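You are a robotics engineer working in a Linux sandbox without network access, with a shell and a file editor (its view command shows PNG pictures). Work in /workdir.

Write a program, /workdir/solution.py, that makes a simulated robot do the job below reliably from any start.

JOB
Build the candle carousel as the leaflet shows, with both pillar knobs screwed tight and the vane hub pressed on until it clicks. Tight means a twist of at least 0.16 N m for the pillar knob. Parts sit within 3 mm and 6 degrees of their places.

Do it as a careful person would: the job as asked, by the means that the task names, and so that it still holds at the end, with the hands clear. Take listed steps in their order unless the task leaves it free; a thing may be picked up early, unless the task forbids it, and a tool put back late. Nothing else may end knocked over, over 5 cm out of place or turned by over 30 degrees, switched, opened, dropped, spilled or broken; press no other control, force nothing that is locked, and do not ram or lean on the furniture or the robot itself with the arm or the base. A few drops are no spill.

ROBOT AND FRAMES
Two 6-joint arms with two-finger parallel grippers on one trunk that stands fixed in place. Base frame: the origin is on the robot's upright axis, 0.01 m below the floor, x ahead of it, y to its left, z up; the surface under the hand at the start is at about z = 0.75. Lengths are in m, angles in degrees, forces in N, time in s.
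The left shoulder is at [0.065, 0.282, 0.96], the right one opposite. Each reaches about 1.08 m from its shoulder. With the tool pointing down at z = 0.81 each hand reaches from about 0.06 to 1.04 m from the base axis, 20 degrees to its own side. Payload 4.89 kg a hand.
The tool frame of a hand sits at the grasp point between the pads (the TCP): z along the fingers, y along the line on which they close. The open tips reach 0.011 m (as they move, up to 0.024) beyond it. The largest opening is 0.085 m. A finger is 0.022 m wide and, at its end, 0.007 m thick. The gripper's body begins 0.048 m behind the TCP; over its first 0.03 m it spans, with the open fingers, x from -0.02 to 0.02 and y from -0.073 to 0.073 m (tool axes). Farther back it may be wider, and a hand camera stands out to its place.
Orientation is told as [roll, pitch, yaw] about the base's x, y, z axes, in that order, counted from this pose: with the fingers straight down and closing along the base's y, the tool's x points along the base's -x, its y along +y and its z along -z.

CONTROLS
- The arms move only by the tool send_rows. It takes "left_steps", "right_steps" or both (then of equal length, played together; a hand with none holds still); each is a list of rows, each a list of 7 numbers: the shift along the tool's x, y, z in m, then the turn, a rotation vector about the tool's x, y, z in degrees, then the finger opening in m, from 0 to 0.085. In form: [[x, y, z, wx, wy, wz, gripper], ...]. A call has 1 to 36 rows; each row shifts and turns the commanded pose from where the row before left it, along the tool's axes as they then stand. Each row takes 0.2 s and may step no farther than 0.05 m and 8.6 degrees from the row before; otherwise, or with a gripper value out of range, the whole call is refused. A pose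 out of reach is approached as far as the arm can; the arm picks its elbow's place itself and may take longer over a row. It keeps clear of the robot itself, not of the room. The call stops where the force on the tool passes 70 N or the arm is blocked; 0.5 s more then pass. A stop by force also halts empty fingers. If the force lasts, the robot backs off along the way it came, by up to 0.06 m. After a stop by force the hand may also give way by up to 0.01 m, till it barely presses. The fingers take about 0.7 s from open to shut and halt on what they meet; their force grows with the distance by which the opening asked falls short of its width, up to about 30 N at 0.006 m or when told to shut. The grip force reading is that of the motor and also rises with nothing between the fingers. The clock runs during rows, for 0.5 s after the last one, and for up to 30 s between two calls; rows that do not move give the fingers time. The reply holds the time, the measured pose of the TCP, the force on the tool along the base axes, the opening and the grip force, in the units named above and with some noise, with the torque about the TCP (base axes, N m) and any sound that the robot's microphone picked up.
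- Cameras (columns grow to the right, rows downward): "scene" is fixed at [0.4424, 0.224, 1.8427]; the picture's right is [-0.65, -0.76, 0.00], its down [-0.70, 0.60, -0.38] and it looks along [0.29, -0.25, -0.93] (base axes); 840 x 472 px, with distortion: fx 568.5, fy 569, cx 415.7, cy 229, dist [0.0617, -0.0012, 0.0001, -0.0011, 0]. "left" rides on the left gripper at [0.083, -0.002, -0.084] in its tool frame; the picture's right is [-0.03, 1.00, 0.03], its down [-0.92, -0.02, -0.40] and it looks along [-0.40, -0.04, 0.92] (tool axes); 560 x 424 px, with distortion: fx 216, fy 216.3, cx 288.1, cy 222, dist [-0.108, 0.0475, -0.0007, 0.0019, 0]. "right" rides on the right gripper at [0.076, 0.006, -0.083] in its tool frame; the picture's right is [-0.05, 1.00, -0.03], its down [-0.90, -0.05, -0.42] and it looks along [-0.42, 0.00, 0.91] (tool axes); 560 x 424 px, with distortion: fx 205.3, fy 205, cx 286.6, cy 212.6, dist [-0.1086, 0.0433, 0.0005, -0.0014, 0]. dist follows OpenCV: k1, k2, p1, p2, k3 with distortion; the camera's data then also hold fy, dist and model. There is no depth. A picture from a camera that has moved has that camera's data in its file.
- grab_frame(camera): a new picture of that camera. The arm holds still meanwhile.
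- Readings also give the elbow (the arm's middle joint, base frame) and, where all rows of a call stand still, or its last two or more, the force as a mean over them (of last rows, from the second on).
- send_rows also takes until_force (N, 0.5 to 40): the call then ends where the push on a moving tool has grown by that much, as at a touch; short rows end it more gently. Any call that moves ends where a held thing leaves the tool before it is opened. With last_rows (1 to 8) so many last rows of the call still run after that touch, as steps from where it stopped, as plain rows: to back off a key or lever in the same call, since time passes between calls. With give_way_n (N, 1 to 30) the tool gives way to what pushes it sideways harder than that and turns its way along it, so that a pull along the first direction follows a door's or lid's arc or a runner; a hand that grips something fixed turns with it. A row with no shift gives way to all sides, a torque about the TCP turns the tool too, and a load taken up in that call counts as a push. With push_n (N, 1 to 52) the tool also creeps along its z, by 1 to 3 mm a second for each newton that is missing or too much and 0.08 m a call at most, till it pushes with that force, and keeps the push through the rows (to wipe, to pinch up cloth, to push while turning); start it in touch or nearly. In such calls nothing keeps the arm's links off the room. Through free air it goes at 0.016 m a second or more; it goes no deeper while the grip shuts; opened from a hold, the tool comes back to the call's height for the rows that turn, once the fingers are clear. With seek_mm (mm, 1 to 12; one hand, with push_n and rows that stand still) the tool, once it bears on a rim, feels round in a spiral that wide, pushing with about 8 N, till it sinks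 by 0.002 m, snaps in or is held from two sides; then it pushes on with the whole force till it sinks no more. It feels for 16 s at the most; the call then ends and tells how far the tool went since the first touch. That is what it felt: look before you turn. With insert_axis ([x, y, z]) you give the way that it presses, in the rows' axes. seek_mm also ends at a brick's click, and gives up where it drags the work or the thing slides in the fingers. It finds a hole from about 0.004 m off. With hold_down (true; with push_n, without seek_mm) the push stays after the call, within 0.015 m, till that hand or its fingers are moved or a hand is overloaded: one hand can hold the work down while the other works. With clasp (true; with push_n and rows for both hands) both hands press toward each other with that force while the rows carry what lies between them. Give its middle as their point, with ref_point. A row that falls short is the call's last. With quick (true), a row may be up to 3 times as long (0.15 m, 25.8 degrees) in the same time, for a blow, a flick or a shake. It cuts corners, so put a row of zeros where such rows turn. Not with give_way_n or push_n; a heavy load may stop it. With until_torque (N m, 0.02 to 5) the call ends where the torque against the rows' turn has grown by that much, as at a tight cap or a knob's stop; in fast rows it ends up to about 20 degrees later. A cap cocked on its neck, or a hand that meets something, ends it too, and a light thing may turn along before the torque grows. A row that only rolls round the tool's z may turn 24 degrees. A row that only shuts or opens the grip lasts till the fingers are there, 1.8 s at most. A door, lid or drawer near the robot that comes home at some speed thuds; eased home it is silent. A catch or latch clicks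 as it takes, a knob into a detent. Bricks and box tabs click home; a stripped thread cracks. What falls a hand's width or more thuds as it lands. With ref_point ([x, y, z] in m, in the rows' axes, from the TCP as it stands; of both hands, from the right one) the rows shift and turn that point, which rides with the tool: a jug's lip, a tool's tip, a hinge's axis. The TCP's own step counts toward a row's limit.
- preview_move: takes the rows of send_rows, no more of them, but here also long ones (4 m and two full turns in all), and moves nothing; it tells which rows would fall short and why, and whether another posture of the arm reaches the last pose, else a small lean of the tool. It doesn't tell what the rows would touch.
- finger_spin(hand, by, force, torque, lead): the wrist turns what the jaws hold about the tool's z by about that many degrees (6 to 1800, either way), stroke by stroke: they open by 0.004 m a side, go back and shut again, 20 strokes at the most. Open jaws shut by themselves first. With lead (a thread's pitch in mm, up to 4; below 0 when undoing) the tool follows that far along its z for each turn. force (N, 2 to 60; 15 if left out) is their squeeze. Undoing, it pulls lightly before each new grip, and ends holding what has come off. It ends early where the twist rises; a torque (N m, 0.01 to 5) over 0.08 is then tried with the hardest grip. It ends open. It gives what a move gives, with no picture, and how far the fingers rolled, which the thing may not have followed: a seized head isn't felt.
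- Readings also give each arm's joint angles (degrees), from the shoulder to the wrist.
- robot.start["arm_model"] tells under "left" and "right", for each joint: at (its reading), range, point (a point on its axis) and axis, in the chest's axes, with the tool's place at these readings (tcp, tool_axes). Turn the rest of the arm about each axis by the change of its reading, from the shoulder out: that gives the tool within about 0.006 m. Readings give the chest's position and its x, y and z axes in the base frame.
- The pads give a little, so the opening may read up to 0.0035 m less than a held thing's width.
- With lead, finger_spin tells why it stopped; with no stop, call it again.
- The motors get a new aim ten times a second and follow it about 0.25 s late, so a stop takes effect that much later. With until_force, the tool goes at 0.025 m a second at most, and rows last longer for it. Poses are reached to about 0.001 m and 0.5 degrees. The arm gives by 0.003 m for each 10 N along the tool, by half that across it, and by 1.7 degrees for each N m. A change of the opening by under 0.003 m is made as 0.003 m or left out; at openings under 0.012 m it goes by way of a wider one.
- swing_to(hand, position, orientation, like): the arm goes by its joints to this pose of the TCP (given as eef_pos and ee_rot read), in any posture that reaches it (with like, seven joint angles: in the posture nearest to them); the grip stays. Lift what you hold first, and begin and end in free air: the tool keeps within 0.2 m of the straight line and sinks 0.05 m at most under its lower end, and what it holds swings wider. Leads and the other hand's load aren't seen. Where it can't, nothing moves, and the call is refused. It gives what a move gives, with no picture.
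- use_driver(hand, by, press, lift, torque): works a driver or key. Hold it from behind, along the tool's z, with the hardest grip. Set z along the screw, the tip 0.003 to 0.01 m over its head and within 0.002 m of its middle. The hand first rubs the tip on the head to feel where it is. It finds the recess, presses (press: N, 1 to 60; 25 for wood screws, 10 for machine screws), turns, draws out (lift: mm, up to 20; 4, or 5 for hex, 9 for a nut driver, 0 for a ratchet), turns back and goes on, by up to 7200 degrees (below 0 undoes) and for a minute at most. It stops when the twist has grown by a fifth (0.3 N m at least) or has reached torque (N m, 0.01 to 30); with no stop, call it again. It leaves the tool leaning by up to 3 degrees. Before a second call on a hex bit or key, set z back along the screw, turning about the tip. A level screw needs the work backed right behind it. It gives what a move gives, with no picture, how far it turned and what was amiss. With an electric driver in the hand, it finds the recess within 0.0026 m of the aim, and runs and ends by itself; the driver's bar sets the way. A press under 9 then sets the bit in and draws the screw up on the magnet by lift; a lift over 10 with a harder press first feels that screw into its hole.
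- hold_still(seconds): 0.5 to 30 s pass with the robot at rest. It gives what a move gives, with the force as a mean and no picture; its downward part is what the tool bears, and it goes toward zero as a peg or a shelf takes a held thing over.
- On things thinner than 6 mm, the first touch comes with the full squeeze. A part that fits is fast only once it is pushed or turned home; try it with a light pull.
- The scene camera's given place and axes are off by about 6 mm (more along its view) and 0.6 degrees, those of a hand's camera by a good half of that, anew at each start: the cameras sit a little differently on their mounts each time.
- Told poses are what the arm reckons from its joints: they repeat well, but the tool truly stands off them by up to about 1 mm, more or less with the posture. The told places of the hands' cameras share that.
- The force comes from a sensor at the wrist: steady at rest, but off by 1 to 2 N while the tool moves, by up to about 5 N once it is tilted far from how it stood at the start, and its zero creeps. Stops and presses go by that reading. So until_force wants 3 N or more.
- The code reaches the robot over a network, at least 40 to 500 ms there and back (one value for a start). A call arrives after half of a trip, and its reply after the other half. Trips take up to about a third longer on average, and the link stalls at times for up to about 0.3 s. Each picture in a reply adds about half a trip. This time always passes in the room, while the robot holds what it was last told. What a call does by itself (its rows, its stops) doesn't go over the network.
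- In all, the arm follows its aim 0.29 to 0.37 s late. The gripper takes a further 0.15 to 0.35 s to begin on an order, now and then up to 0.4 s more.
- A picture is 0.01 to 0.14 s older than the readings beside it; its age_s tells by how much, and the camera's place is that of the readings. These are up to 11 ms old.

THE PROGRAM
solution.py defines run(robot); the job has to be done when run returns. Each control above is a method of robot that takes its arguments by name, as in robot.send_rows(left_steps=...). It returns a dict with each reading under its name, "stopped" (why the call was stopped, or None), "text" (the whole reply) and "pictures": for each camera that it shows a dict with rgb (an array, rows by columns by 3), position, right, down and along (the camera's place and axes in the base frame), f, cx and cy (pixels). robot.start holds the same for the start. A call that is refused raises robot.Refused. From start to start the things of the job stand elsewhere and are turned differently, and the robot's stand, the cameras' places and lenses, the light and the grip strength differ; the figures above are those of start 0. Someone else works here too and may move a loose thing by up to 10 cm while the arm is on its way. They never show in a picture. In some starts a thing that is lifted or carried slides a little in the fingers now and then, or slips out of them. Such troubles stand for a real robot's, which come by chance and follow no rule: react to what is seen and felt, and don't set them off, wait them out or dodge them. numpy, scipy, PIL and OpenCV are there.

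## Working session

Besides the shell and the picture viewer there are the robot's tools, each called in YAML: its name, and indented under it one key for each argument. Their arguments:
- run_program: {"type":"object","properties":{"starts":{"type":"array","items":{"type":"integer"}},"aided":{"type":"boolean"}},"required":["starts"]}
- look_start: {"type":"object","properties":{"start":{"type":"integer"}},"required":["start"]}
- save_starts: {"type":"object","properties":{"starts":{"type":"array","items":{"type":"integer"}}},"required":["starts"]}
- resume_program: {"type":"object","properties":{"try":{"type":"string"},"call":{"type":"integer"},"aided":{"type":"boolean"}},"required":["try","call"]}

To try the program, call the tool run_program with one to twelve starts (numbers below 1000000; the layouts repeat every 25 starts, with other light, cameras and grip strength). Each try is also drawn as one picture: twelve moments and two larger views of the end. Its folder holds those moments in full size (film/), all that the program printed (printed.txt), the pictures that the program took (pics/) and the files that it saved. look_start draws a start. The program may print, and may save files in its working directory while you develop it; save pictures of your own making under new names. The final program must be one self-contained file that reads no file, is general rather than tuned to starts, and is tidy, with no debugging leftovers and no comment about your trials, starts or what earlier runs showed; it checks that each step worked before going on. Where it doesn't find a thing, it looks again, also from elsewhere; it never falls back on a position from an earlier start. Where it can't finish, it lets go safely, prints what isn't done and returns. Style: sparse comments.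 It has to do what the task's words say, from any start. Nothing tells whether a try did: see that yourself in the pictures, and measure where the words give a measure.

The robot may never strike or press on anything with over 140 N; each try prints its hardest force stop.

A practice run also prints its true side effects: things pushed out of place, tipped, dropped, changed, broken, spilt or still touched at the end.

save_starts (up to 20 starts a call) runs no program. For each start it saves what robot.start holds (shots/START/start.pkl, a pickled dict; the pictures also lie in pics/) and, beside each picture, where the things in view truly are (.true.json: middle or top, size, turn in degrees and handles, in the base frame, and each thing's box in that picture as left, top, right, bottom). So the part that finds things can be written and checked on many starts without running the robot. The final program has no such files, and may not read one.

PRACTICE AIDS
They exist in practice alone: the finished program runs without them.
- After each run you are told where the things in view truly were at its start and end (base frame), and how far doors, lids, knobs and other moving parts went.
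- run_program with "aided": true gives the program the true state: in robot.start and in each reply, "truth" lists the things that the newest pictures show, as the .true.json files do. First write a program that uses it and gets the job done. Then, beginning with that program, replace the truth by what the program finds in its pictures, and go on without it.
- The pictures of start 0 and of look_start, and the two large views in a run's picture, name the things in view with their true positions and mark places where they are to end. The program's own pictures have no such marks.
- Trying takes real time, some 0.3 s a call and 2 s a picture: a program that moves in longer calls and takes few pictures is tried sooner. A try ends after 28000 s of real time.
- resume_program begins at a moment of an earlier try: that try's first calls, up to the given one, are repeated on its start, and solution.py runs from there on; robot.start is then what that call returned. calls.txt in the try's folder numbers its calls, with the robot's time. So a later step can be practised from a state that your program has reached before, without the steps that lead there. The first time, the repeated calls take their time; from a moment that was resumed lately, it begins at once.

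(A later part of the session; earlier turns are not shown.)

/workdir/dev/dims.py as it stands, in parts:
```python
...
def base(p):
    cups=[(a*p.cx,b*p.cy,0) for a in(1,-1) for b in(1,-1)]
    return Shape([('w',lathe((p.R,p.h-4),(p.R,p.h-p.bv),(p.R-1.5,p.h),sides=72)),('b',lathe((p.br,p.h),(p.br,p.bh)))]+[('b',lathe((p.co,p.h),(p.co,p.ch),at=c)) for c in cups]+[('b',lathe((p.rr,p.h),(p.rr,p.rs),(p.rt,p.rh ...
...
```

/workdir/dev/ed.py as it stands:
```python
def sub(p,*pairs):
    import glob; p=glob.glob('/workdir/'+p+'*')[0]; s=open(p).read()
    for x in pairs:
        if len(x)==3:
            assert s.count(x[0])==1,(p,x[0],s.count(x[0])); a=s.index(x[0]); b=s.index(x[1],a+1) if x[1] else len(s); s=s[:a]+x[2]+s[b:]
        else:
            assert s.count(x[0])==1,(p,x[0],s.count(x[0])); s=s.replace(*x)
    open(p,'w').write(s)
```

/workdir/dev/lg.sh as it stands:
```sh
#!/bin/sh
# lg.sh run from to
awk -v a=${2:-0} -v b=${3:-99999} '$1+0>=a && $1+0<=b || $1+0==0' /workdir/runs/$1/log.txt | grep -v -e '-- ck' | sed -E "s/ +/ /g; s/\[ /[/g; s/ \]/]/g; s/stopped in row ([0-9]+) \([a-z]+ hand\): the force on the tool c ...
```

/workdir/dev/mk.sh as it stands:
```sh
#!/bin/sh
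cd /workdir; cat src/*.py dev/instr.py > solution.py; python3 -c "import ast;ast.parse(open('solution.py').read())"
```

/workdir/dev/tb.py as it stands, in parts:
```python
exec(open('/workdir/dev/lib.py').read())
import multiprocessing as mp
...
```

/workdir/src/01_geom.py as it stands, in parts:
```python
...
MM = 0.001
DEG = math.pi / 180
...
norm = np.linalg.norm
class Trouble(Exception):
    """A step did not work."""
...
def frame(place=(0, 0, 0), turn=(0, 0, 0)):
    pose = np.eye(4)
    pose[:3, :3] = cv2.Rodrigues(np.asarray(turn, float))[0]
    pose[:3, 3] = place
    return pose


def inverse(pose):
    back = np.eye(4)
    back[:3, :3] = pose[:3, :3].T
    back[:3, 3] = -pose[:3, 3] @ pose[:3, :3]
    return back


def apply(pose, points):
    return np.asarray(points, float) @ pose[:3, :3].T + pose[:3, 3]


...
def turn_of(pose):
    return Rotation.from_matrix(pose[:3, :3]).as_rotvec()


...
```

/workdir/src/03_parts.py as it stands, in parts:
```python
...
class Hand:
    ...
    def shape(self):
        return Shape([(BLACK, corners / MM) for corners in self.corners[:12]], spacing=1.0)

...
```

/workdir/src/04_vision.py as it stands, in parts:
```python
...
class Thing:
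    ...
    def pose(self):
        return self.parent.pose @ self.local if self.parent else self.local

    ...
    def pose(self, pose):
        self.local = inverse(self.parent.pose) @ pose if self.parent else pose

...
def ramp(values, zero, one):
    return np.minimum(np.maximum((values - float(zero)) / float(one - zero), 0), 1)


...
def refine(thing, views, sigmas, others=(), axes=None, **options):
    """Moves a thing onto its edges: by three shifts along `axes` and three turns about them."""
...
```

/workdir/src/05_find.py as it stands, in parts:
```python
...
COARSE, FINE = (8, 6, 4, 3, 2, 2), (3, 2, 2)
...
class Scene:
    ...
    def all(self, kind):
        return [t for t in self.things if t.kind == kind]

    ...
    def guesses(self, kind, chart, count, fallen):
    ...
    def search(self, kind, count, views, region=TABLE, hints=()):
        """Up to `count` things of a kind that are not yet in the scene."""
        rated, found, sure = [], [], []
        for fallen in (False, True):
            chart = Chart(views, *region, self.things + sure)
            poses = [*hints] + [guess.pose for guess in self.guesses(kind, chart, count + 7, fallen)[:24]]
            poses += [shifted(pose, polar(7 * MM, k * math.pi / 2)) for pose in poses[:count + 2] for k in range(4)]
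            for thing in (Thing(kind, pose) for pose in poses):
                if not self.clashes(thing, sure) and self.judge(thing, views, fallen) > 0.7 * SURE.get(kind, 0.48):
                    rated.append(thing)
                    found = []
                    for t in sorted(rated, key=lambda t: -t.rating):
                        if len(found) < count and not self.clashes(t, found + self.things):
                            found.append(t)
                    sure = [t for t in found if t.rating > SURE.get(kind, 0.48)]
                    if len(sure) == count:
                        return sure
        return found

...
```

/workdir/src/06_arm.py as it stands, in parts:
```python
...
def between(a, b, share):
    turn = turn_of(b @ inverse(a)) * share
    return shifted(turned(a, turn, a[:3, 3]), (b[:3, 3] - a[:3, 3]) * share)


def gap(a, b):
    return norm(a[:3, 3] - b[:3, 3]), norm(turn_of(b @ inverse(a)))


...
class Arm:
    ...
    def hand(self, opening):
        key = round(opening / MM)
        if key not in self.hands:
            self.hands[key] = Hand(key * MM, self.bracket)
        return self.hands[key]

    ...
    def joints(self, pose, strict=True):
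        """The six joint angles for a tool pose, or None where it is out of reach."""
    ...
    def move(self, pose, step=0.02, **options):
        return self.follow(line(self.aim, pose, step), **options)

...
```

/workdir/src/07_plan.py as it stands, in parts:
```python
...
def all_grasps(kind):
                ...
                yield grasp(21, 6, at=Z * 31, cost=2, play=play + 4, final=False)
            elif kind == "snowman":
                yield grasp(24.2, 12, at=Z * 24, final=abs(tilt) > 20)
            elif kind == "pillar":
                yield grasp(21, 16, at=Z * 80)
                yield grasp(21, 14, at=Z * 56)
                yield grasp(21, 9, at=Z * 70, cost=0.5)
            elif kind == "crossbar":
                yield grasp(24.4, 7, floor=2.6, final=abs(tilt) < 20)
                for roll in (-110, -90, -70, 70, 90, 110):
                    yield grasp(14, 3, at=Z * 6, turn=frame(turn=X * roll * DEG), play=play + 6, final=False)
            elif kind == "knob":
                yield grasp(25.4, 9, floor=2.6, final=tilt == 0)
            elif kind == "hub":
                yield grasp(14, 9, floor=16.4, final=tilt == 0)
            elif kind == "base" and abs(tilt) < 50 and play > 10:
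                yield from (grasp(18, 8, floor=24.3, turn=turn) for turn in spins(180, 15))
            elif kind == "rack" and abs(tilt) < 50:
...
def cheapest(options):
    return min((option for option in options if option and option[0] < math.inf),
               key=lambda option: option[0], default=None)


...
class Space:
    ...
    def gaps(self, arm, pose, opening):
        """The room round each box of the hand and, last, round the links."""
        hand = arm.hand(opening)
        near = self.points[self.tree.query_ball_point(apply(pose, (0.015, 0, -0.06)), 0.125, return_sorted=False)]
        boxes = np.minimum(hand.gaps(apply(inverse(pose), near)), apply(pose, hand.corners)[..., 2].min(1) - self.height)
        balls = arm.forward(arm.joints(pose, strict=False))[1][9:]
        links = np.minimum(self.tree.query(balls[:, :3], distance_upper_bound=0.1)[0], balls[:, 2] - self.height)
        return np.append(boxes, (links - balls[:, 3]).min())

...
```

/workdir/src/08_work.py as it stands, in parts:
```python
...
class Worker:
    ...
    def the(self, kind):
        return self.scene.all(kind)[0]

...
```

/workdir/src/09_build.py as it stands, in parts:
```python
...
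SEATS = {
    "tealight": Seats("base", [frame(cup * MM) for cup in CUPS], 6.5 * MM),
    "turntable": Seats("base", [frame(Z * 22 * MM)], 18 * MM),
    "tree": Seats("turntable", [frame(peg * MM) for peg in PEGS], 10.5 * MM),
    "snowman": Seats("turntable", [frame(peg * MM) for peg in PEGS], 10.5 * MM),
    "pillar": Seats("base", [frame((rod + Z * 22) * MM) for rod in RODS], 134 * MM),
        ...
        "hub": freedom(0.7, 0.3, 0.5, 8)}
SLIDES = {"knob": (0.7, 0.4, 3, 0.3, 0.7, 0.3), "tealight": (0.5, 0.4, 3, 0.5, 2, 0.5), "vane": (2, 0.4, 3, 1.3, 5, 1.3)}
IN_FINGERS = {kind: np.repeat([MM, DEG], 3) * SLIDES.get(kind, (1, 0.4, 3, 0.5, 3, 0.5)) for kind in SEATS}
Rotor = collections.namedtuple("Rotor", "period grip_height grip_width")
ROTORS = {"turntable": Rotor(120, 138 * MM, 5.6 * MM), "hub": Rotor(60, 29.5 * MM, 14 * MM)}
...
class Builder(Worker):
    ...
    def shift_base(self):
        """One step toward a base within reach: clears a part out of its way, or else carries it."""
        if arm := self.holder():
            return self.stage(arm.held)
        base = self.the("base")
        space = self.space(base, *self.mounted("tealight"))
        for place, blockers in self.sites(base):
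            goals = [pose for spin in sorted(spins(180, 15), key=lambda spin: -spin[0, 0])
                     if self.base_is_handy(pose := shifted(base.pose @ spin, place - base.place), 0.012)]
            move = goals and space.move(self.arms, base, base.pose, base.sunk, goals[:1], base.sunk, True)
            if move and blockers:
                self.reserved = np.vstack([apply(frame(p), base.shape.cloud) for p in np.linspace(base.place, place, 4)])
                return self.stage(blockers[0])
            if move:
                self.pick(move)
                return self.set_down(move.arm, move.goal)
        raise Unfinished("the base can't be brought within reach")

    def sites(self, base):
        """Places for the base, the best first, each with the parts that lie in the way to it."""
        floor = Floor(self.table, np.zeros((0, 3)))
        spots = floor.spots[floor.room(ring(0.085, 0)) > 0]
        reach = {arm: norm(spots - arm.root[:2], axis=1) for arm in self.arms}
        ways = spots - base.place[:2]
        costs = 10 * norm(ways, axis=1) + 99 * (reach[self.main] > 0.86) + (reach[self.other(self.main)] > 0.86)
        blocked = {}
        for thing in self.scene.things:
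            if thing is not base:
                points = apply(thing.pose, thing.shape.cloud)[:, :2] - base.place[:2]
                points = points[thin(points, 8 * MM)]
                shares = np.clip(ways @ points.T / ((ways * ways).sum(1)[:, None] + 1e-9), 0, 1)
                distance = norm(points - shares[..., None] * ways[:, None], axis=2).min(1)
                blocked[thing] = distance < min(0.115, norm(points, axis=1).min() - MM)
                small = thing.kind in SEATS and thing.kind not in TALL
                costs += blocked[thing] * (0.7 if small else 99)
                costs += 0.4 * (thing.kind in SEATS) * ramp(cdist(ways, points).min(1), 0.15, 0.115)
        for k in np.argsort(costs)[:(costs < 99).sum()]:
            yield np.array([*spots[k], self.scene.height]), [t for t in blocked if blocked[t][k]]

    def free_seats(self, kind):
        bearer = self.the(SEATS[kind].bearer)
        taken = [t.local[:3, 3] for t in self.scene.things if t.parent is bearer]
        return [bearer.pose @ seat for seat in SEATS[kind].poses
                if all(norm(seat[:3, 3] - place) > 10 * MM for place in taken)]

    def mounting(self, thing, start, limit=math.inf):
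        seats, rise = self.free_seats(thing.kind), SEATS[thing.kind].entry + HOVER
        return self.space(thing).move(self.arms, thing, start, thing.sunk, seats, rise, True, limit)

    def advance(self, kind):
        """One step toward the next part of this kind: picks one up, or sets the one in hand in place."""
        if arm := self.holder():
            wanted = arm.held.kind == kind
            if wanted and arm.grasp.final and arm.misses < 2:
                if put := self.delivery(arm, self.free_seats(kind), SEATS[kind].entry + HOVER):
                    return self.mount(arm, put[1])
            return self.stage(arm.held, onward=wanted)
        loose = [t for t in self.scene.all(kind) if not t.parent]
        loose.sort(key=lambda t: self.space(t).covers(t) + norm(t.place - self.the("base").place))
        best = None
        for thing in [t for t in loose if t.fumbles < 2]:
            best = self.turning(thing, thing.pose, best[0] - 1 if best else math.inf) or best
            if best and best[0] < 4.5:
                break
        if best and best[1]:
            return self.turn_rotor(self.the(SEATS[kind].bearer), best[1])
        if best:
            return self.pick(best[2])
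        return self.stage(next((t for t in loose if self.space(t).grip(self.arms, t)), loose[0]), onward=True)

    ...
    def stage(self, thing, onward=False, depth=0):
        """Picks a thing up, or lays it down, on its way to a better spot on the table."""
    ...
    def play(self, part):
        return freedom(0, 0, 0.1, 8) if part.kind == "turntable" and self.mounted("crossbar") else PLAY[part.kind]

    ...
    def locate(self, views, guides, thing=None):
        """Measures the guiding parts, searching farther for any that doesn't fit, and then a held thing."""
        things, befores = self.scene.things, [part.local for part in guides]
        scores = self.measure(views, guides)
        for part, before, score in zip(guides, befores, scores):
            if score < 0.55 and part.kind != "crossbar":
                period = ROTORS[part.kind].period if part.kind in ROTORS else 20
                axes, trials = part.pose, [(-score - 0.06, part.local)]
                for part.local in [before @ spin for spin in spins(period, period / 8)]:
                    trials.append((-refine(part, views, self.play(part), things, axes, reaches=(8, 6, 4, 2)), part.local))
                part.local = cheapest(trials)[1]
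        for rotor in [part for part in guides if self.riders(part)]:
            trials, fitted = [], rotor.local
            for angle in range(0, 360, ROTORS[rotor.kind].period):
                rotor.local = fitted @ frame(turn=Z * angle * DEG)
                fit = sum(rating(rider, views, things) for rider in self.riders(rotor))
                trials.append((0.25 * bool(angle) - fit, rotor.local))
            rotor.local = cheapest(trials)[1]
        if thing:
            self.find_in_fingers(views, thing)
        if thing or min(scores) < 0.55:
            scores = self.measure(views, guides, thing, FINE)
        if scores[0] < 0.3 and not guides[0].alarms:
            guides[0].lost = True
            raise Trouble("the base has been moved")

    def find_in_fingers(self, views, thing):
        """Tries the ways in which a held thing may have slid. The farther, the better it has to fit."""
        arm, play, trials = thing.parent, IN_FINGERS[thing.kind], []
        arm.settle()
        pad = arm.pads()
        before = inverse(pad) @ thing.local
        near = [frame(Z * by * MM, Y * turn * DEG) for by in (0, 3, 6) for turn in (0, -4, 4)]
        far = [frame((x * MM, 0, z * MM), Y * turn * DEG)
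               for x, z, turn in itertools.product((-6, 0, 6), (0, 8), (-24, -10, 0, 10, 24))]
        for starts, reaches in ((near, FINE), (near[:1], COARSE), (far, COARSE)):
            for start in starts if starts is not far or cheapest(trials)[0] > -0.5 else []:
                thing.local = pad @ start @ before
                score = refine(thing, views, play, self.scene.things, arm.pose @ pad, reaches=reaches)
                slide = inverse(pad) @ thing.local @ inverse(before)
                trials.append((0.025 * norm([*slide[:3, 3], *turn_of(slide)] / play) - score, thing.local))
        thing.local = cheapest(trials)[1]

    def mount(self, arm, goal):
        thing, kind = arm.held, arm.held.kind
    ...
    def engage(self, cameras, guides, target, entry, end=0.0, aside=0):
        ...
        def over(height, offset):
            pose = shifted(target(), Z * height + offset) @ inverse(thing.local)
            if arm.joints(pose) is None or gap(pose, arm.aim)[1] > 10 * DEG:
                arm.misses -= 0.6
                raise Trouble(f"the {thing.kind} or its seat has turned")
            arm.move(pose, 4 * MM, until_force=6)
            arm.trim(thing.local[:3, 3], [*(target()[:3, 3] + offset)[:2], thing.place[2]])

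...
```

View /workdir/tmp/a.png

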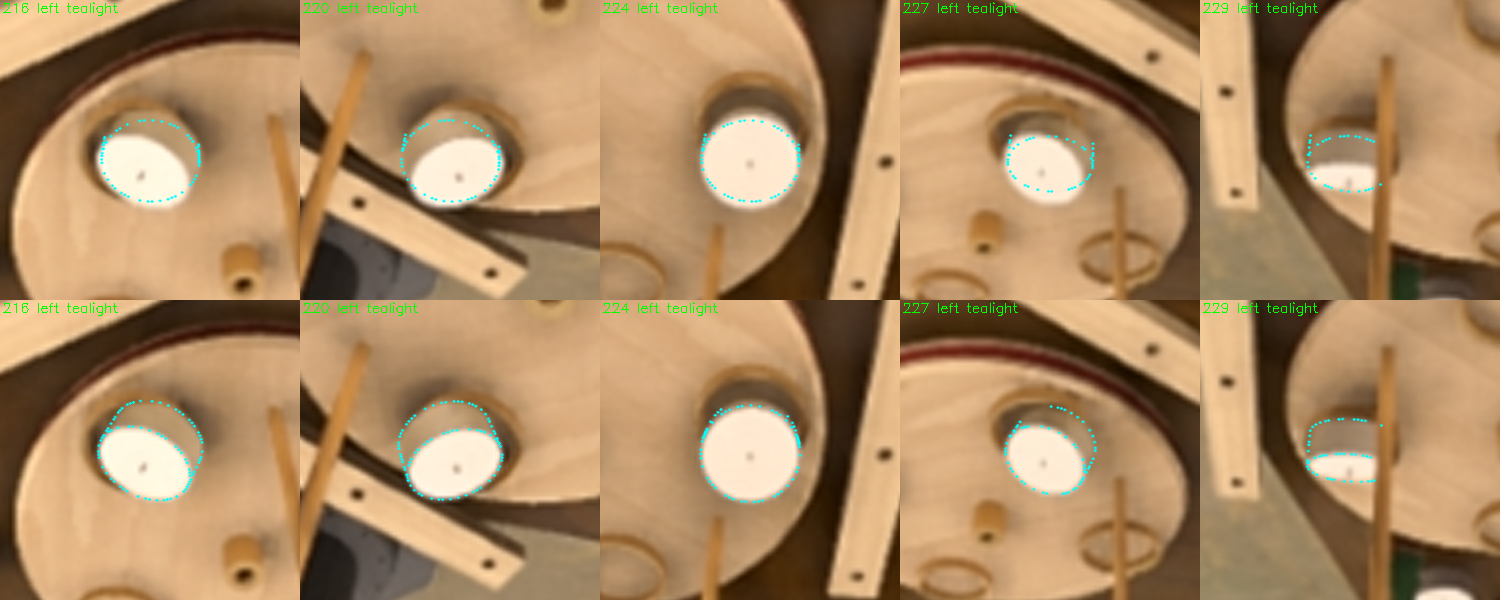

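```bash
cd /workdir && ls runs | awk -F_ '{a[$1]=a[$1]" "$2} END{for(k in a) print k, a[k]}' | sort | tail -28 | sed 's/start//g'; grep -l "left the tool" runs/*/log.txt | while read f; do echo $f; grep -B6 "left the tool" $f | grep -E "opening|MOUNT|SET|left the tool" | cut -c1-120; done
```

```text
009  0 1 2
010  0
011  0 25
012  0
013  0
014  0
015  0
016  0
017  0
018  0
019  0
020  0
021  0
022  0
023  100 101 104 105 107 108 111 112 114 118 120 123
025  102 103 106 109 110 113 115 116 117 119 121 122
027  102 114
028  114
029  114
030  101 103 107 110 114 116
031  110
032  110
033  110
034  107
035  107
036  107
037  107 116 119 120
038  103 104 110 112 114 118
runs/027_start102/log.txt
52 94s   opening 23.9 of 24.4
52 94s SET crossbar [ 723.1 -128.6  736.3]
54 97s     send l {} F [ 0.5 -1.1  0.1] g0.0 stopped in row 4 (left hand): the held thing left the tool; the commanded p
runs/030_start116/log.txt
922 1684s     send l {} F [ 0.8 -0.7  2.8] g0.0 stopped in row 2 (left hand): the held thing left the tool; the commande
runs/038_start118/log.txt
56 123s   opening 24.1
57 124s SET crossbar [ 864.8 -116.8  733.8]
58 126s     send r {} F [0.3 0.1 0. ] g0.0 z838.6 stopped in row 2 (right hand): the held thing left the tool; the comma
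203 362s   opening 36.8
204 364s MOUNT tealight tool [ -0.  -25.3  -2.3]
209 376s     send r {} F [ 0.5  2.  -0.1] g24.4 z822.1 stopped in row 4 (right hand): the held thing left the tool; the 
448 749s   opening 5.6
449 751s MOUNT turntable tool [ -0.  -55.   17.3]
450 753s     send r {} F [ 1.4  2.7 -0.9] g0.0 z1032.2 stopped in row 5 (right hand): the held thing left the tool; the 
```

```bash
cd /workdir && cat > tmp/e.py <<'E'
import sys; sys.path.insert(0,'/workdir/dev')
from ed import sub
sub('src/05',
("""            poses = [*hints] + [guess.pose for guess in self.guesses(kind, chart, count + 7, fallen)[:24]]
""","""            poses = [*hints] + [guess.pose for guess in found + self.guesses(kind, chart, count + 7, fallen)[:24]]
"""))
sub('src/07',
("""                yield grasp(24.4, 7, floor=2.6, final=abs(tilt) < 20)
""","""                for x in (0, -40, 40, -70, 70):
                    yield grasp(24.4, 7, floor=2.6, at=X * x, cost=abs(x) / 30, final=abs(tilt) < 20 and not x)
"""),
("""        boxes = np.minimum(hand.gaps(apply(inverse(pose), near)), apply(pose, hand.corners)[..., 2].min(1) - self.height)
""","""        lowest = apply(pose, hand.corners)[..., 2].min(1)
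        boxes = np.minimum(hand.gaps(apply(inverse(pose), near)), lowest - self.height)
"""))
sub('src/09',
("""SLIDES = {"knob": (0.7, 0.4, 3, 0.3, 0.7, 0.3), "tealight": (0.5, 0.4, 3, 0.5, 2, 0.5), "vane": (2, 0.4, 3, 1.3, 5, 1.3)}
""","""SLIDES = {"knob": (0.7, 0.4, 3, 0.3, 0.7, 0.3), "tealight": (0.5, 0.4, 3, 0.5, 2, 0.5),
          "vane": (2, 0.4, 3, 1.3, 5, 1.3)}
"""),
("""                self.reserved = np.vstack([apply(frame(p), base.shape.cloud) for p in np.linspace(base.place, place, 4)])
""","""                self.reserved = np.vstack([base.shape.cloud + spot for spot in np.linspace(base.place, place, 4)])
"""),
("""costs += 0.4 * (thing.kind in SEATS) * ramp(cdist(ways, points).min(1), 0.15, 0.115)""",
 """costs += 0.7 * (thing.kind in SEATS) * ramp(cdist(ways, points).min(1), 0.15, 0.115) * ~blocked[thing]"""),
("""        loose = [t for t in self.scene.all(kind) if not t.parent]
        loose.sort(""","""        loose = self.strays()[:1] or [t for t in self.scene.all(kind) if not t.parent]
        if loose[0].kind != kind:
            return self.stage(loose[0])
        loose.sort("""),
("""    def mounting(self""","""    def strays(self):
        \"\"\"The loose parts that lie on the carousel. One that has fallen onto a seat has to be drawn off it.\"\"\"
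        strays = [t for t in self.scene.things if t.kind in SEATS and not t.parent
                  and norm((t.middle - self.the("base").place)[:2]) < 0.11]
        for thing in strays:
            if any(norm((seat[:3, 3] - thing.place)[:2]) < 8 * MM for seat in self.free_seats(thing.kind)):
                thing.sunk = max(thing.sunk, SEATS[thing.kind].entry + 12 * MM)
        return strays

    def mounting(self"""),
("""                    trials.append((-refine(part, views, self.play(part), things, axes, reaches=(8, 6, 4, 2)), part.local))
""","""                    fit = refine(part, views, self.play(part), things, axes, reaches=(8, 6, 4, 2))
                    trials.append((-fit, part.local))
"""),
("""        before = inverse(pad) @ thing.local
        near =""","""        thing.local = cheapest(trials)[1]

    def mount(""","""        origins = inverse(pad) @ thing.local, inverse(arm.hold @ pad)
        near = [frame(Z * by * MM, Y * turn * DEG) @ origins[0] for by in (0, 3, 6) for turn in (0, -4, 4)]
        far = [frame((x * MM, 0, z * MM), Y * turn * DEG) @ origins[0]
               for x, z, turn in itertools.product((-6, 0, 6), (0, 8), (-24, -10, 0, 10, 24))]
        for starts, reaches in (([*near, origins[1]], FINE), (near[:1], COARSE), (far, COARSE)):
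            for start in starts if starts is not far or cheapest(trials)[0] > -0.5 else []:
                thing.local = pad @ start
                score = refine(thing, views, play, self.scene.things, arm.pose @ pad, reaches=reaches)
                slips = [inverse(pad) @ thing.local @ inverse(origin) for origin in origins]
                slip = min(norm([*slip[:3, 3], *turn_of(slip)] / play) + 0.5 * k for k, slip in enumerate(slips))
                trials.append((0.025 * slip - score, thing.local))
"""),
("""            if arm.joints(pose) is None or gap(pose, arm.aim)[1] > 10 * DEG:
                arm.misses -= 0.6
                raise Trouble(f"the {thing.kind} or its seat has turned")
            arm.move(pose, 4 * MM, until_force=6)
""","""            if arm.joints(pose) is not None and gap(pose, arm.aim)[1] < 10 * DEG:
                arm.move(pose, 4 * MM, until_force=6)
            if np.greater(gap(pose, arm.aim), (3 * MM, 5 * DEG)).any():
                arm.misses -= 0.6
                raise Trouble(f"the {thing.kind} could not be lined up")
"""))
E
python3 tmp/e.py && awk 'length>120{print FILENAME": "FNR}' src/*.py; cd dev && timeout 500 python3 tb.py 038 030_start101 030_start116 2>&1 | tail -25
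```

```text
110 242 tealight 0.44 None nan [ 0.1 -0.9 -3.5] 1.9
110 249 tealight 0.41 None nan [-0.3 -0.2 -1.9] 4.2
110 252 tealight 0.44 None nan [-0.1 -0.3 -1.4] 5.3
110 721 vane 0.66 [ 2.2  1.2 -1.2] -1.4 [-0.1  0.5  0.3] 2.6
112 332 snowman 0.67 [ 0.2  0.1 -0.6] 1.0 [-1.5 -2.6  0.7] 1.5
112 407 pillar 0.70 [-1.6  1.4  0.4] 2.2 [-1.5  0.8  0.1] -1.9
112 413 pillar 0.66 [-2.1  1.6 -0.8] 0.4 [-1.7  1.3  0.1] -2.7
114 448 crossbar 0.83 [2.  0.5 0.8] 1.3 [-0.1  0.3  1. ] 0.3
118 276 tealight 0.53 [-0.3  0.6  0.4] 1.1 [ 0.1 -0.3  0.1] 8.9
118 665 pillar 0.76 [-0.6 -0.5  0.1] 0.7 [-2.9 -1.8  1.2] 0.5
118 668 pillar 0.74 [-0.1 -0.3  0.1] 0.0 [-2.7 -2.2 -0.1] 0.3
101 403 pillar 0.68 [-0.4  0.5  0.8] -0.2 [-0.6 -2.1  2.8] 0.2
101 407 pillar 0.68 [1.2 0.8 0.7] 0.1 [ 0.1 -2.5  3.6] -0.3
101 593 vane 0.75 [ 0.6 -0.4 -0.1] -0.4 [-0.9  0.3  4.8] 0.6
101 599 vane 0.68 [-0.  -0.3  0.9] 0.4 [-1.3  0.6  4.5] 0.3
101 625 vane 0.67 [0.4 0.3 0.2] 0.9 [-0.5  0.4  3.6] 1.6
101 629 vane 0.69 [ 0.5  0.3 -0.1] -0.7 [-0.4  0.   4.3] 1.8
116 169 tealight 0.74 None nan [-0.3 -0.7 -3.9] 1.2
116 175 tealight 0.74 None nan [-0.7 -0.4 -3.6] 1.3
116 207 tealight 0.70 None nan [-0.5 -0.1 -3.3] -0.7
116 267 tree 0.78 [-0.1 -0.   0.4] 0.1 [-1.6  0.6 -2.8] 1.6
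116 271 tree 0.76 [ 1.1 -0.5  0.3] -0.7 [-0.8  0.3 -2.7] 0.6
116 352 snowman 0.70 [ 0.9  0.2 -0.1] 0.9 [-2.   0.9 -2. ] 1.1
116 423 pillar 0.70 [0.1 0.5 0.5] 0.1 [-0.5 -0.2  4.2] -0.1
116 429 pillar 0.65 [0.8 0.1 0.3] 0.5 [-0.7  0.3  4.1] 0.4
```

```bash
cd /workdir && cat > tmp/e.py <<'E'
import sys; sys.path.insert(0,'/workdir/dev')
from ed import sub
sub('src/06',
("""                self.aim = between(chunk[0], chunk[-1], (self.pose[:3, 3] - chunk[0][:3, 3]) @ way / (way @ way))
""","""                share = (self.pose[:3, 3] - chunk[0][:3, 3]) @ way / (way @ way + 1e-9)
                self.aim = between(chunk[0], chunk[-1], np.clip(share, 0, 1))
"""))
E
python3 tmp/e.py && sh dev/mk.sh
```

```text
(no output)
```

run_program:
  starts: [118,100,102,105,106,108]
  aided: true

```text
start 118: the program ran to its end; ended at 631 s after 361 calls; force stops 0; side effects: none; picture: runs/039_start118/film.png
truly, at the start (base frame, m): carousel base middle [0.944, 0.186, 0.811], turned -170.0 degrees; turntable middle [1.107, -0.132, 0.812], turned 122.0 degrees; snowman middle [0.798, -0.192, 0.763], turned -23.0 degrees; fir tree middle [0.778, -0.074, 0.763], turned 136.0 degrees; fir tree middle [0.848, -0.235, 0.763], turned -160.0 degrees; pillar middle [1.051, 0.0, 0.801], turned -126.0 degrees; pillar middle [1.061, -0.053, 0.801], turned 171.0 degrees; crossbar middle [0.674, 0.037, 0.739], turned -81.0 degrees; vane middle [0.742, 0.587, 0.74], turned 44.0 degrees; vane middle [0.634, 0.487, 0.74], turned -143.0 degrees; vane middle [0.74, 0.208, 0.74], turned -34.0 degrees; vane middle [0.782, 0.48, 0.755], turned 8.0 degrees; vane middle [0.971, 0.413, 0.74], turned -69.0 degrees; vane middle [0.802, 0.337, 0.755], turned 8.0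 degrees; cream tealight middle [0.829, 0.08, 0.741], turned -42.0 degrees; cream tealight middle [0.756, -0.157, 0.741], turned -144.0 degrees
truly, at the end (base frame, m): carousel base middle [0.754, 0.075, 0.811], turned 138.0 degrees; turntable middle [1.314, -0.243, 0.73], turned 129.0 degrees; snowman middle [0.798, -0.192, 0.763], turned -23.0 degrees; fir tree middle [0.778, -0.074, 0.763], turned 136.0 degrees; fir tree middle [0.848, -0.235, 0.763], turned -160.0 degrees; pillar middle [1.047, 0.0, 0.801], turned -123.0 degrees; pillar middle [1.058, -0.052, 0.801], turned 173.0 degrees; crossbar middle [0.864, -0.117, 0.739], turned -180.0 degrees; vane middle [0.742, 0.587, 0.74], turned 44.0 degrees; vane middle [0.634, 0.487, 0.74], turned -143.0 degrees; vane middle [0.866, 0.433, 0.74], turned 60.0 degrees; vane middle [0.782, 0.48, 0.755], turned 8.0 degrees; vane middle [0.971, 0.413, 0.74], turned -69.0 degrees; vane middle [0.802, 0.337, 0.755], turned 8.0 degrees; cream tealight middle [0.749, 0.151, 0.763], turned 20.0 degrees; cream tealight middle [0.829, 0.079, 0.763], turned -124.0 degrees
Stopped, as there is no way to grip the turntable. Not done: turntable, tree, snowman, pillar, crossbar, knob, hub, vane.
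something has been moved x1;

start 100: the program ran to its end; ended at 1795 s after 928 calls; force stops 0; side effects: none; picture: runs/039_start100/film.png
truly, at the start (base frame, m): carousel base middle [0.814, 0.0, 0.819], turned -112.0 degrees; turntable middle [0.871, -0.291, 0.832], turned -156.0 degrees; snowman middle [0.79, -0.451, 0.771], turned 172.0 degrees; fir tree middle [0.803, -0.23, 0.771], turned -24.0 degrees; fir tree middle [0.745, -0.362, 0.771], turned -88.0 degrees; pillar middle [0.913, -0.175, 0.809], turned 172.0 degrees; pillar middle [0.904, -0.233, 0.809], turned -43.0 degrees; crossbar middle [0.686, 0.061, 0.747], turned -101.0 degrees; vane middle [0.753, 0.45, 0.747], turned -86.0 degrees; vane middle [0.651, 0.302, 0.752], turned -105.0 degrees; vane middle [0.762, 0.176, 0.747], turned -90.0 degrees; vane middle [0.893, 0.326, 0.763], turned 0.0 degrees; vane middle [0.972, 0.23, 0.747], turned -41.0 degrees; vane middle [0.93, 0.143, 0.747], turned -3.0 degrees; cream tealight middle [0.7, -0.485, 0.749], turned -44.0 degrees; cream tealight middle [1.027, -0.339, 0.749], turned -135.0 degrees
truly, at the end (base frame, m): carousel base middle [0.803, -0.003, 0.819], turned -60.0 degrees; turntable middle [0.803, -0.003, 0.842], turned -56.0 degrees; snowman middle [0.801, 0.024, 0.823], turned 100.0 degrees; fir tree middle [0.827, -0.015, 0.823], turned 97.0 degrees; fir tree middle [0.78, -0.018, 0.823], turned -54.0 degrees; pillar middle [0.765, 0.062, 0.819], turned -144.0 degrees; pillar middle [0.84, -0.067, 0.819], turned 30.0 degrees; crossbar middle [0.802, -0.003, 0.881], turned 120.0 degrees; vane middle [0.828, 0.058, 0.923], turned 67.0 degrees; vane middle [0.762, 0.05, 0.923], turned 127.0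 degrees; vane middle [0.843, -0.056, 0.923], turned -53.0 degrees; vane middle [0.777, -0.064, 0.922], turned -113.0 degrees; vane middle [0.868, 0.006, 0.923], turned 7.0 degrees; vane middle [0.736, -0.011, 0.922], turned -173.0 degrees; cream tealight middle [0.822, 0.07, 0.771], turned 15.0 degrees; cream tealight middle [0.875, -0.022, 0.771], turned 120.0 degrees
The carousel is built.
something has been moved x1; the vane slipped out of the fingers x1;

start 102: the program ran to its end; ended at 1533 s after 821 calls; force stops 0; side effects: none; picture: runs/039_start102/film.png
truly, at the start (base frame, m): carousel base middle [0.891, -0.053, 0.814], turned -64.0 degrees; turntable middle [1.067, -0.399, 0.815], turned 69.0 degrees; snowman middle [0.901, -0.377, 0.766], turned -177.0 degrees; fir tree middle [0.899, -0.261, 0.766], turned 158.0 degrees; fir tree middle [0.753, -0.358, 0.766], turned -54.0 degrees; pillar middle [1.011, -0.234, 0.804], turned -152.0 degrees; pillar middle [1.019, -0.295, 0.804], turned -46.0 degrees; crossbar middle [0.72, -0.005, 0.742], turned -62.0 degrees; vane middle [0.763, 0.379, 0.742], turned -79.0 degrees; vane middle [0.811, 0.231, 0.742], turned 105.0 degrees; vane middle [0.853, 0.408, 0.742], turned 39.0 degrees; vane middle [0.907, 0.269, 0.758], turned 17.0 degrees; vane middle [0.928, 0.2, 0.758], turned 16.0 degrees; vane middle [0.948, 0.131, 0.758], turned 17.0 degrees; cream tealight middle [0.692, -0.548, 0.744], turned -98.0 degrees; cream tealight middle [0.767, -0.456, 0.744], turned 19.0 degrees
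truly, at the end (base frame, m): carousel base middle [0.803, 0.002, 0.814], turned -64.0 degrees; turntable middle [0.804, 0.002, 0.837], turned -48.0 degrees; snowman middle [0.784, -0.016, 0.818], turned -134.0 degrees; fir tree middle [0.83, -0.006, 0.817], turned -40.0 degrees; fir tree middle [0.798, 0.029, 0.818], turned -133.0 degrees; pillar middle [0.835, -0.064, 0.814], turned -96.0 degrees; pillar middle [0.771, 0.069, 0.814], turned -80.0 degrees; crossbar middle [0.803, 0.002, 0.876], turned -64.0 degrees; vane middle [0.802, -0.064, 0.918], turned -92.0 degrees; vane middle [0.749, 0.038, 0.918], turned 148.0 degrees; vane middle [0.864, 0.033, 0.917], turned 28.0 degrees; vane middle [0.746, -0.029, 0.918], turned -152.0 degrees; vane middle [0.807, 0.068, 0.918], turned 88.0 degrees; vane middle [0.861, -0.034, 0.917], turned -32.0 degrees; cream tealight middle [0.829, 0.073, 0.766], turned -131.0 degrees; cream tealight middle [0.779, -0.07, 0.766], turned 90.0 degrees
The carousel is built.

start 105: the program ran to its end; ended at 1937 s after 935 calls; force stops 0; side effects: none; picture: runs/039_start105/film.png
truly, at the start (base frame, m): carousel base middle [0.82, 0.018, 0.812], turned -87.0 degrees; turntable middle [0.873, -0.384, 0.813], turned 23.0 degrees; snowman middle [0.962, 0.022, 0.764], turned -172.0 degrees; fir tree middle [0.982, -0.08, 0.764], turned 160.0 degrees; fir tree middle [0.686, -0.364, 0.764], turned 82.0 degrees; pillar middle [0.963, -0.161, 0.802], turned 129.0 degrees; pillar middle [0.926, -0.224, 0.802], turned -69.0 degrees; crossbar middle [0.644, 0.063, 0.74], turned 97.0 degrees; vane middle [0.717, 0.411, 0.741], turned 81.0 degrees; vane middle [0.619, 0.385, 0.743], turned -161.0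 degrees; vane middle [0.598, 0.217, 0.741], turned 85.0 degrees; vane middle [0.996, 0.401, 0.741], turned -81.0 degrees; vane middle [0.849, 0.278, 0.756], turned 14.0 degrees; vane middle [0.866, 0.208, 0.756], turned 14.0 degrees; cream tealight middle [0.717, -0.271, 0.742], turned 46.0 degrees; cream tealight middle [0.807, -0.254, 0.742], turned 180.0 degrees
truly, at the end (base frame, m): carousel base middle [0.804, 0.011, 0.812], turned -68.0 degrees; turntable middle [0.805, 0.011, 0.835], turned -81.0 degrees; snowman middle [0.778, 0.006, 0.816], turned -119.0 degrees; fir tree middle [0.814, 0.036, 0.816], turned 94.0 degrees; fir tree middle [0.822, -0.01, 0.816], turned -149.0 degrees; pillar middle [0.832, -0.057, 0.812], turned -179.0 degrees; pillar middle [0.776, 0.079, 0.812], turned -61.0 degrees; crossbar middle [0.804, 0.011, 0.874], turned 112.0 degrees; vane middle [0.858, 0.051, 0.916], turned 38.0 degrees; vane middle [0.744, 0.035, 0.917], turned 158.0 degrees; vane middle [0.867, -0.014, 0.916], turned -22.0 degrees; vane middle [0.814, -0.056, 0.916], turned -82.0 degrees; vane middle [0.796, 0.076, 0.917], turned 98.0 degrees; vane middle [0.753, -0.031, 0.917], turned -142.0 degrees; cream tealight middle [0.833, 0.08, 0.764], turned 129.0 degrees; cream tealight middle [0.734, 0.04, 0.764], turned 171.0 degrees
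The carousel is built.

start 106: the program ran to its end; ended at 1822 s after 967 calls; force stops 0; side effects: none; picture: runs/039_start106/film.png
truly, at the start (base frame, m): carousel base middle [0.839, 0.102, 0.823], turned -5.0 degrees; turntable middle [0.964, -0.263, 0.824], turned -119.0 degrees; snowman middle [0.998, -0.112, 0.775], turned -165.0 degrees; fir tree middle [0.873, -0.352, 0.775], turned 44.0 degrees; fir tree middle [0.715, -0.321, 0.775], turned 84.0 degrees; pillar middle [0.868, -0.09, 0.813], turned 60.0 degrees; pillar middle [0.894, -0.127, 0.813], turned -49.0 degrees; crossbar middle [0.687, 0.109, 0.751], turned 83.0 degrees; vane middle [0.679, 0.532, 0.752], turned -10.0 degrees; vane middle [0.738, 0.313, 0.767], turned -6.0 degrees; vane middle [0.73, 0.242, 0.767], turned -6.0 degrees; vane middle [0.786, 0.477, 0.752], turned 87.0 degrees; vane middle [0.942, 0.314, 0.752], turned 87.0 degrees; vane middle [0.915, 0.449, 0.752], turned 75.0 degrees; cream tealight middle [0.646, -0.032, 0.753], turned -58.0 degrees; cream tealight middle [0.607, 0.086, 0.753], turned -151.0 degrees
truly, at the end (base frame, m): carousel base middle [0.766, 0.052, 0.823], turned -43.0 degrees; turntable middle [0.767, 0.052, 0.846], turned 65.0 degrees; snowman middle [0.745, 0.037, 0.827], turned -176.0 degrees; fir tree middle [0.765, 0.079, 0.827], turned -41.0 degrees; fir tree middle [0.791, 0.041, 0.827], turned -122.0 degrees; pillar middle [0.713, 0.103, 0.823], turned 57.0 degrees; pillar middle [0.821, 0.001, 0.823], turned 23.0 degrees; crossbar middle [0.767, 0.052, 0.885], turned -43.0 degrees; vane middle [0.702, 0.068, 0.927], turned 167.0 degrees; vane middle [0.722, 0.004, 0.928], turned -133.0 degrees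; vane middle [0.812, 0.102, 0.927], turned 47.0 degrees; vane middle [0.832, 0.038, 0.927], turned -13.0 degrees; vane middle [0.747, 0.117, 0.927], turned 107.0 degrees; vane middle [0.787, -0.011, 0.928], turned -73.0 degrees; cream tealight middle [0.769, -0.023, 0.775], turned -36.0 degrees; cream tealight middle [0.764, 0.127, 0.775], turned -149.0 degrees
The carousel is built.
something has been moved x3; the turntable slipped out of the fingers x1;

start 108: the program ran to its end; ended at 2096 s after 1134 calls; force stops 0; side effects: whirl light2 broken; whirl light3 broken; picture: runs/039_start108/film.png
truly, at the start (base frame, m): carousel base middle [0.845, 0.046, 0.821], turned 2.0 degrees; turntable middle [0.986, -0.173, 0.822], turned 91.0 degrees; snowman middle [0.684, 0.057, 0.773], turned 27.0 degrees; fir tree middle [0.833, -0.145, 0.773], turned -146.0 degrees; fir tree middle [0.681, -0.217, 0.773], turned -127.0 degrees; pillar middle [1.053, -0.048, 0.811], turned 169.0 degrees; pillar middle [1.081, -0.112, 0.811], turned -180.0 degrees; crossbar middle [0.646, -0.028, 0.749], turned -66.0 degrees; vane middle [0.578, 0.285, 0.749], turned -87.0 degrees; vane middle [0.688, 0.469, 0.749], turned 154.0 degrees; vane middle [0.693, 0.184, 0.765], turned 16.0 degrees; vane middle [0.853, 0.45, 0.749], turned 77.0 degrees; vane middle [0.705, 0.318, 0.749], turned 56.0 degrees; vane middle [0.867, 0.227, 0.765], turned 15.0 degrees; cream tealight middle [0.73, -0.275, 0.751], turned 32.0 degrees; cream tealight middle [0.859, -0.225, 0.751], turned -13.0 degrees
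truly, at the end (base frame, m): carousel base middle [0.792, 0.026, 0.821], turned -46.0 degrees; turntable middle [0.792, 0.026, 0.844], turned 98.0 degrees; snowman middle [0.782, 0.001, 0.825], turned -40.0 degrees; fir tree middle [0.818, 0.03, 0.824], turned 74.0 degrees; fir tree middle [0.775, 0.048, 0.825], turned -164.0 degrees; pillar middle [0.741, 0.079, 0.821], turned 155.0 degrees; pillar middle [0.844, -0.027, 0.821], turned -144.0 degrees; crossbar middle [0.792, 0.026, 0.883], turned -46.0 degrees; vane middle [0.726, 0.024, 0.925], turned -178.0 degrees; vane middle [0.828, -0.029, 0.925], turned -58.0 degrees; vane middle [0.823, 0.086, 0.924], turned 62.0 degrees; vane middle [0.859, 0.029, 0.924], turned 2.0 degrees; vane middle [0.757, 0.083, 0.924], turned 122.0 degrees; vane middle [0.761, -0.032, 0.925], turned -118.0 degrees; cream tealight middle [0.79, -0.049, 0.773], turned 17.0 degrees; cream tealight middle [0.716, 0.027, 0.773], turned -14.0 degrees
The carousel is built.
something has been moved x7; the tealight was not gripped properly x1; the tealight does not sit right x2;
```

```bash
cd /workdir; sh dev/lg.sh 039_start108 | grep -v trim | awk '/PICK turntable/{exit} {print}' | cut -c1-190 | tail -n +14
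```

```text
66 ## Trying again: something has been moved.
66 ## Looking for the snowman.
78 found snowman [608.4 99.2 743.5] [0 0 15] err[.4 .2 .5] 
78 PICK base left [845.1 46 743.7] tool [0 0 32.4] cost .1 final
81 confirm base True .68 moved [0 -.1 0] err[.1 -.1 .7] 
84 confirm base True .61 moved [.1 .2 0] err[.2 0 .7] 
84 confirm tealight False .01 moved [0 0 0] err[-.7 -.1 1] 
85 ## Trying again: something has been moved.
85 ## Looking for the tealight.
97 found tealight [858.1 -225.1 743.9] [0 0 -.7] err[-.9 -.1 .9] 
97 PICK base left [845.2 46 743.7] tool [0 0 32.4] cost .1 final
99 confirm base True .65 moved [-.2 -.1 0] err[0 0 .7] 
102 confirm base True .61 moved [.3 .1 0] err[.3 .1 .7] 
108 opening 17.2
109 SET base [787.7 19.4 743.9]
112 release at [788.3 19.3 .1] F [-1.1 -.9 -.6]
115 confirm base True .52 moved [.5 .4 0] err[.2 .7 .9] 
115 PICK tealight right [858.1 -225.1 743.9] tool [0 0 14.3] cost .9 final
118 confirm tealight True .77 moved [.5 .3 0] err[-.4 .2 .9] 
121 confirm tealight False .00 moved [0 0 0] 
127 opening .0
129 ## Trying again: the tealight was not gripped properly.
129 ## Looking for the tealight.
142 found tealight [879.1 -143.7 743.7] [0 0 0] err[.1 .3 .7] 
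142 PICK tealight right [879.1 -143.7 743.7] tool [0 0 15] cost .9 final
146 confirm tealight True .80 moved [-.1 -.1 0] err[.1 .2 .7] 
149 confirm tealight True .78 moved [-.2 .1 0] err[-.1 .3 .7] 
155 opening 35.6
156 MOUNT tealight tool [0 -.1 4.1]
162 m2 base .55 d[-.6 -.4 0] r[0 0 5.5] err[-.4 .3 .9] | tealight .64 d[-.3 -.4 .2] r[.4 3 0] err[.2 -.1 .4] tilt 3.1/0
165 m2 base .56 d[.1 -.8 0] err[-.4 -.5 .9] | tealight .64 d[-1.9 .3 2.1] r[-.3 -1 0] err[1.6 -.2 -1.6] tilt 1.2/3
170 release at [713.2 26.3 19.9] F [1 -.4 2.7]
174 m2 base .57 d[-.2 .4 0] err[-.6 -.1 .9] | tealight .65 d[.2 -1 -.5] r[.2 -3.1 -.3] err[-.2 -.1 .3] tilt 3.1/0
174 PICK tealight right [728.8 -274.5 744.1] tool [0 0 0] cost .9 final
177 confirm tealight True .72 moved [.9 0 0] err[-.3 .5 1.1] 
180 confirm tealight True .74 moved [-.3 0 0] err[-.6 .5 1.1] 
183 opening 37.2
184 MOUNT tealight tool [0 0 -20.7]
189 m2 base .57 d[1 -.5 0] r[0 0 .6] err[.4 -.6 .9] | tealight .69 d[-.7 -.2 .3] r[.5 -.3 0] err[.7 0 1.2] tilt .6/0
195 m2 base .58 d[.2 0 0] err[.7 -.5 .9] | tealight .80 d[0 -.3 -.3] r[-.5 3.2 0] err[.6 -.4 1.2] tilt 3.3/1
198 send r {uf4.5} F [.3 .4 .3] g36.7 z797.4 STOP8
198 release at [781.7 -56.3 22.9] F [.3 .4 .3]
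202 m2 base .61 d[-.7 .6 0] err[0 0 .9] | tealight .68 d[-2 -.3 2.4] r[.3 3.2 -.5] err[-1.2 .3 3.2] tilt 3.2/0
202 m2 base .63 d[.1 -.2 0] err[0 -.2 .9] 
202 m2 base .61 d[.2 -.1 0] err[.3 -.3 .9] | tealight .71 d[-2 -.3 2.4] r[.6 3.4 -.5] err[-.9 0 3.3] tilt 3.4/0
202 ## Trying again: the tealight does not sit right.
202 PICK tealight left [779.9 -54.5 768.3] tool [1.4 -8.9 -36] cost 1.2 final
208 confirm tealight True .60 moved [-.5 .7 0] err[-1.3 .8 3.3] tilt 3.4/0
211 confirm tealight True .50 moved [-.1 .5 0] err[-1.4 1.3 3.3] tilt 3.4/0
211 confirm vane False .02 moved [0 0 0] err[-.4 -.6 1.1] tilt 3.3/3
212 ## Trying again: something has been moved.
212 ## Looking for the vane.
224 found vane [821.9 214.6 765.4] [-2.4 2.8 14.8] err[-.3 -.5 1.1] tilt 3.7/3
224 PICK tealight left [779.3 -53.3 768.3] tool [1.4 -8.9 -36] cost 1.2 final
227 confirm tealight True .62 moved [.2 0 0] err[-1.3 1.3 3.3] tilt 3.4/0
230 confirm tealight True .54 moved [.3 -.5 0] err[-1 .8 3.3] tilt 3.4/0
236 opening 36.7
237 MOUNT tealight tool [0 -12.2 -35.3]
244 m2 base .58 d[-.9 .8 0] err[-.6 -.4 .9] | tealight .70 d[-.8 -.1 2.3] r[.3 -2.1 -.1] err[-.5 -.2 1.8] tilt 2.0/3
250 m2 base .61 d[.2 .3 0] err[-.5 -.1 .9] | tealight .69 d[-.7 -.4 .4] r[.1 -.1 0] err[-.6 .5 .9] tilt .3/2
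255 send l {uf4.5} F [-.7 -.3 .3] g36.7 z801.6 STOP8
255 release at [781.5 -54.9 22.5] F [-.7 -.3 .3]
259 m2 base .67 d[-.2 -.4 0] err[-.7 -.5 .9] | tealight .71 d[.2 -.2 .3] r[-1.3 -.4 1.1] err[-1.1 -.4 1.1] tilt 1.3/0
259 confirm knob True .80 moved [-1.6 1.1 0] -
259 PICK tealight right [788.5 -294.2 744] tool [0 0 .2] cost 1.2 final
264 confirm tealight True .75 moved [.6 .2 0] 
267 confirm tealight True .76 moved [0 -.2 0] 
270 opening 35.2
271 MOUNT tealight tool [0 -.2 55]
280 m2 base .60 d[.4 -.4 0] err[-.2 -.9 .9] | tealight .70 d[-.4 0 .6] r[.4 -1.3 0] 
283 m2 base .61 d[0 .3 0] err[-.3 -.7 .9] | tealight .60 d[.2 -.2 .2] r[0 .4 0] 
285 send r {uf4.5} F [.4 .4 .2] g34.3 z801.3 STOP8
286 release at [794.8 94.2 21.3] F [-.2 -.5 3.8]
290 m2 base .63 d[.1 .3 0] err[-.2 .7 .9] | tealight .55 d[.4 .7 -.8] r[-.1 -.3 -.8] 
290 PICK tealight right [847.1 -360.7 743.9] tool [0 -25 .2] cost 1.6 final
295 confirm tealight True .65 moved [-.5 .2 0] 
298 confirm tealight True .61 moved [.8 -.2 0] 
301 opening 33.7
302 MOUNT tealight tool [0 -24.9 -50.1]
308 m2 base .60 d[-.3 -.4 0] err[-.5 .3 .9] | tealight .52 d[-1 .4 -.7] r[-.4 1.5 .2] 
314 m2 base .63 d[-.3 .6 0] err[-.8 .9 .9] | tealight .53 d[-.6 -.5 2.1] r[.8 -1.1 -.4] 
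319 send r {uf4.5} F [.1 -.1 .9] g32.8 z805.3 STOP6
326 m2 base .63 d[.3 -.9 0] err[-.5 0 .9] | tealight .51 d[-.1 -.1 -.2] r[-.1 .4 0] 
328 send r {uf4.5} F [.4 -.2 .8] g32.8 z803.7 STOP8
329 send r {uf7 gw2} F [.4 -.4 1.1] g32.8 z803.7 STOP5
330 send r SEEK F [-2.4 4.5 8.2] g32.3 z798.8 
330 release at [862.7 14.9 21.5] F [-2.4 4.5 8.2]
334 m2 base .66 d[-3.4 2.9 0] r[0 0 -1] err[.1 -.1 .9] | tealight .54 d[2.7 1.8 -.9] r[-1.2 -1.7 .4] 
334 m2 base .66 d[-.1 .1 0] err[0 0 .9] 
334 m2 base .65 d[.1 -.1 0] err[0 -.2 .9] | tealight .54 d[2.8 1.7 -.9] r[-1.2 -1.7 .3] 
334 ## Trying again: the tealight does not sit right.
334 PICK tealight left [861.7 12.7 765] tool [-.2 -14.1 -80.9] cost 2.1 final
339 confirm tealight True .40 moved [1.2 -.2 0] 
339 confirm snowman False .02 moved [0 0 0] err[.4 .2 .5] 
340 ## Trying again: something has been moved.
340 ## Looking for the snowman.
352 found snowman [608.1 99.2 743.6] [0 0 15] err[.1 .2 .6] 
352 PICK tealight left [862.9 12.5 765] tool [-.2 -14.1 -80.9] cost 2.1 final
355 confirm tealight True .42 moved [.1 2.4 0] 
358 confirm tealight True .53 moved [.4 1.7 0] 
364 opening 33.2
365 MOUNT tealight tool [0 -12 -81.2]
373 m2 base .62 d[0 0 0] err[-1 -.1 .9] | tealight .49 d[.1 .4 -1.6] r[-.4 2.7 .1] 
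379 m2 base .63 d[.1 0 0] err[-.9 -.1 .9] | tealight .43 d[-.7 -.5 .4] r[.2 -.2 0] 
384 send l {uf4.5} F [-.7 -.2 -.2] g32.8 z797.8 STOP8
384 release at [859 14.4 22.5] F [-.7 -.2 -.2]
388 m2 base .64 d[.2 .1 0] err[-.8 0 .9] | tealight .50 d[-.3 -2.2 -.5] r[-5.8 1.1 0] 
388 m2 base .67 d[-.2 -.3 0] err[-.9 -.4 .9] 
388 m2 base .66 d[0 .1 0] err[-1 -.2 .9] | tealight .59 d[-.3 .7 -1.1] r[-5.7 -.5 -1.1] 
388 confirm snowman False .02 moved [0 0 0] err[.1 .2 .6] 
388 ## Looking for the snowman.
400 found snowman [608.2 99.1 743.7] [0 0 15] err[.2 .1 .7] 
```

```bash
cd /workdir && sh dev/lg.sh 039_start118 300 | grep -v trim | cut -c1-200; cat runs/039_start108/printed.txt; ls runs/039_start108
```

```text
301 m2 base .70 d[0 .2 0] err[.9 -.6 .9] | tealight .74 d[-.3 .5 .1] r[.5 .1 -.3] err[.8 -.7 1] tilt .5/0
301 PICK turntable right [1108.3 -132.5 733.9] tool [0 -55 16.4] cost 3.9 final
305 confirm turntable False .01 moved [0 0 0] 
305 confirm turntable False .01 moved [0 0 0] 
306 ## Trying again: something has been moved.
306 ## Looking for the turntable.
357 found turntable [1275.9 94 795] [-121.9 41.3 96.4] 
357 ## Stopped, as there is no way to grip the turntable. Not done: turntable, tree, snowman, pillar, crossbar, knob, hub, vane.
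361 END cpu64 mem536
The carousel is built.
something has been moved x7; the tealight was not gripped properly x1; the tealight does not sit right x2;
calls.txt
ck
film
film.png
log.txt
ov
pics
printed.txt
solution.py
v
```

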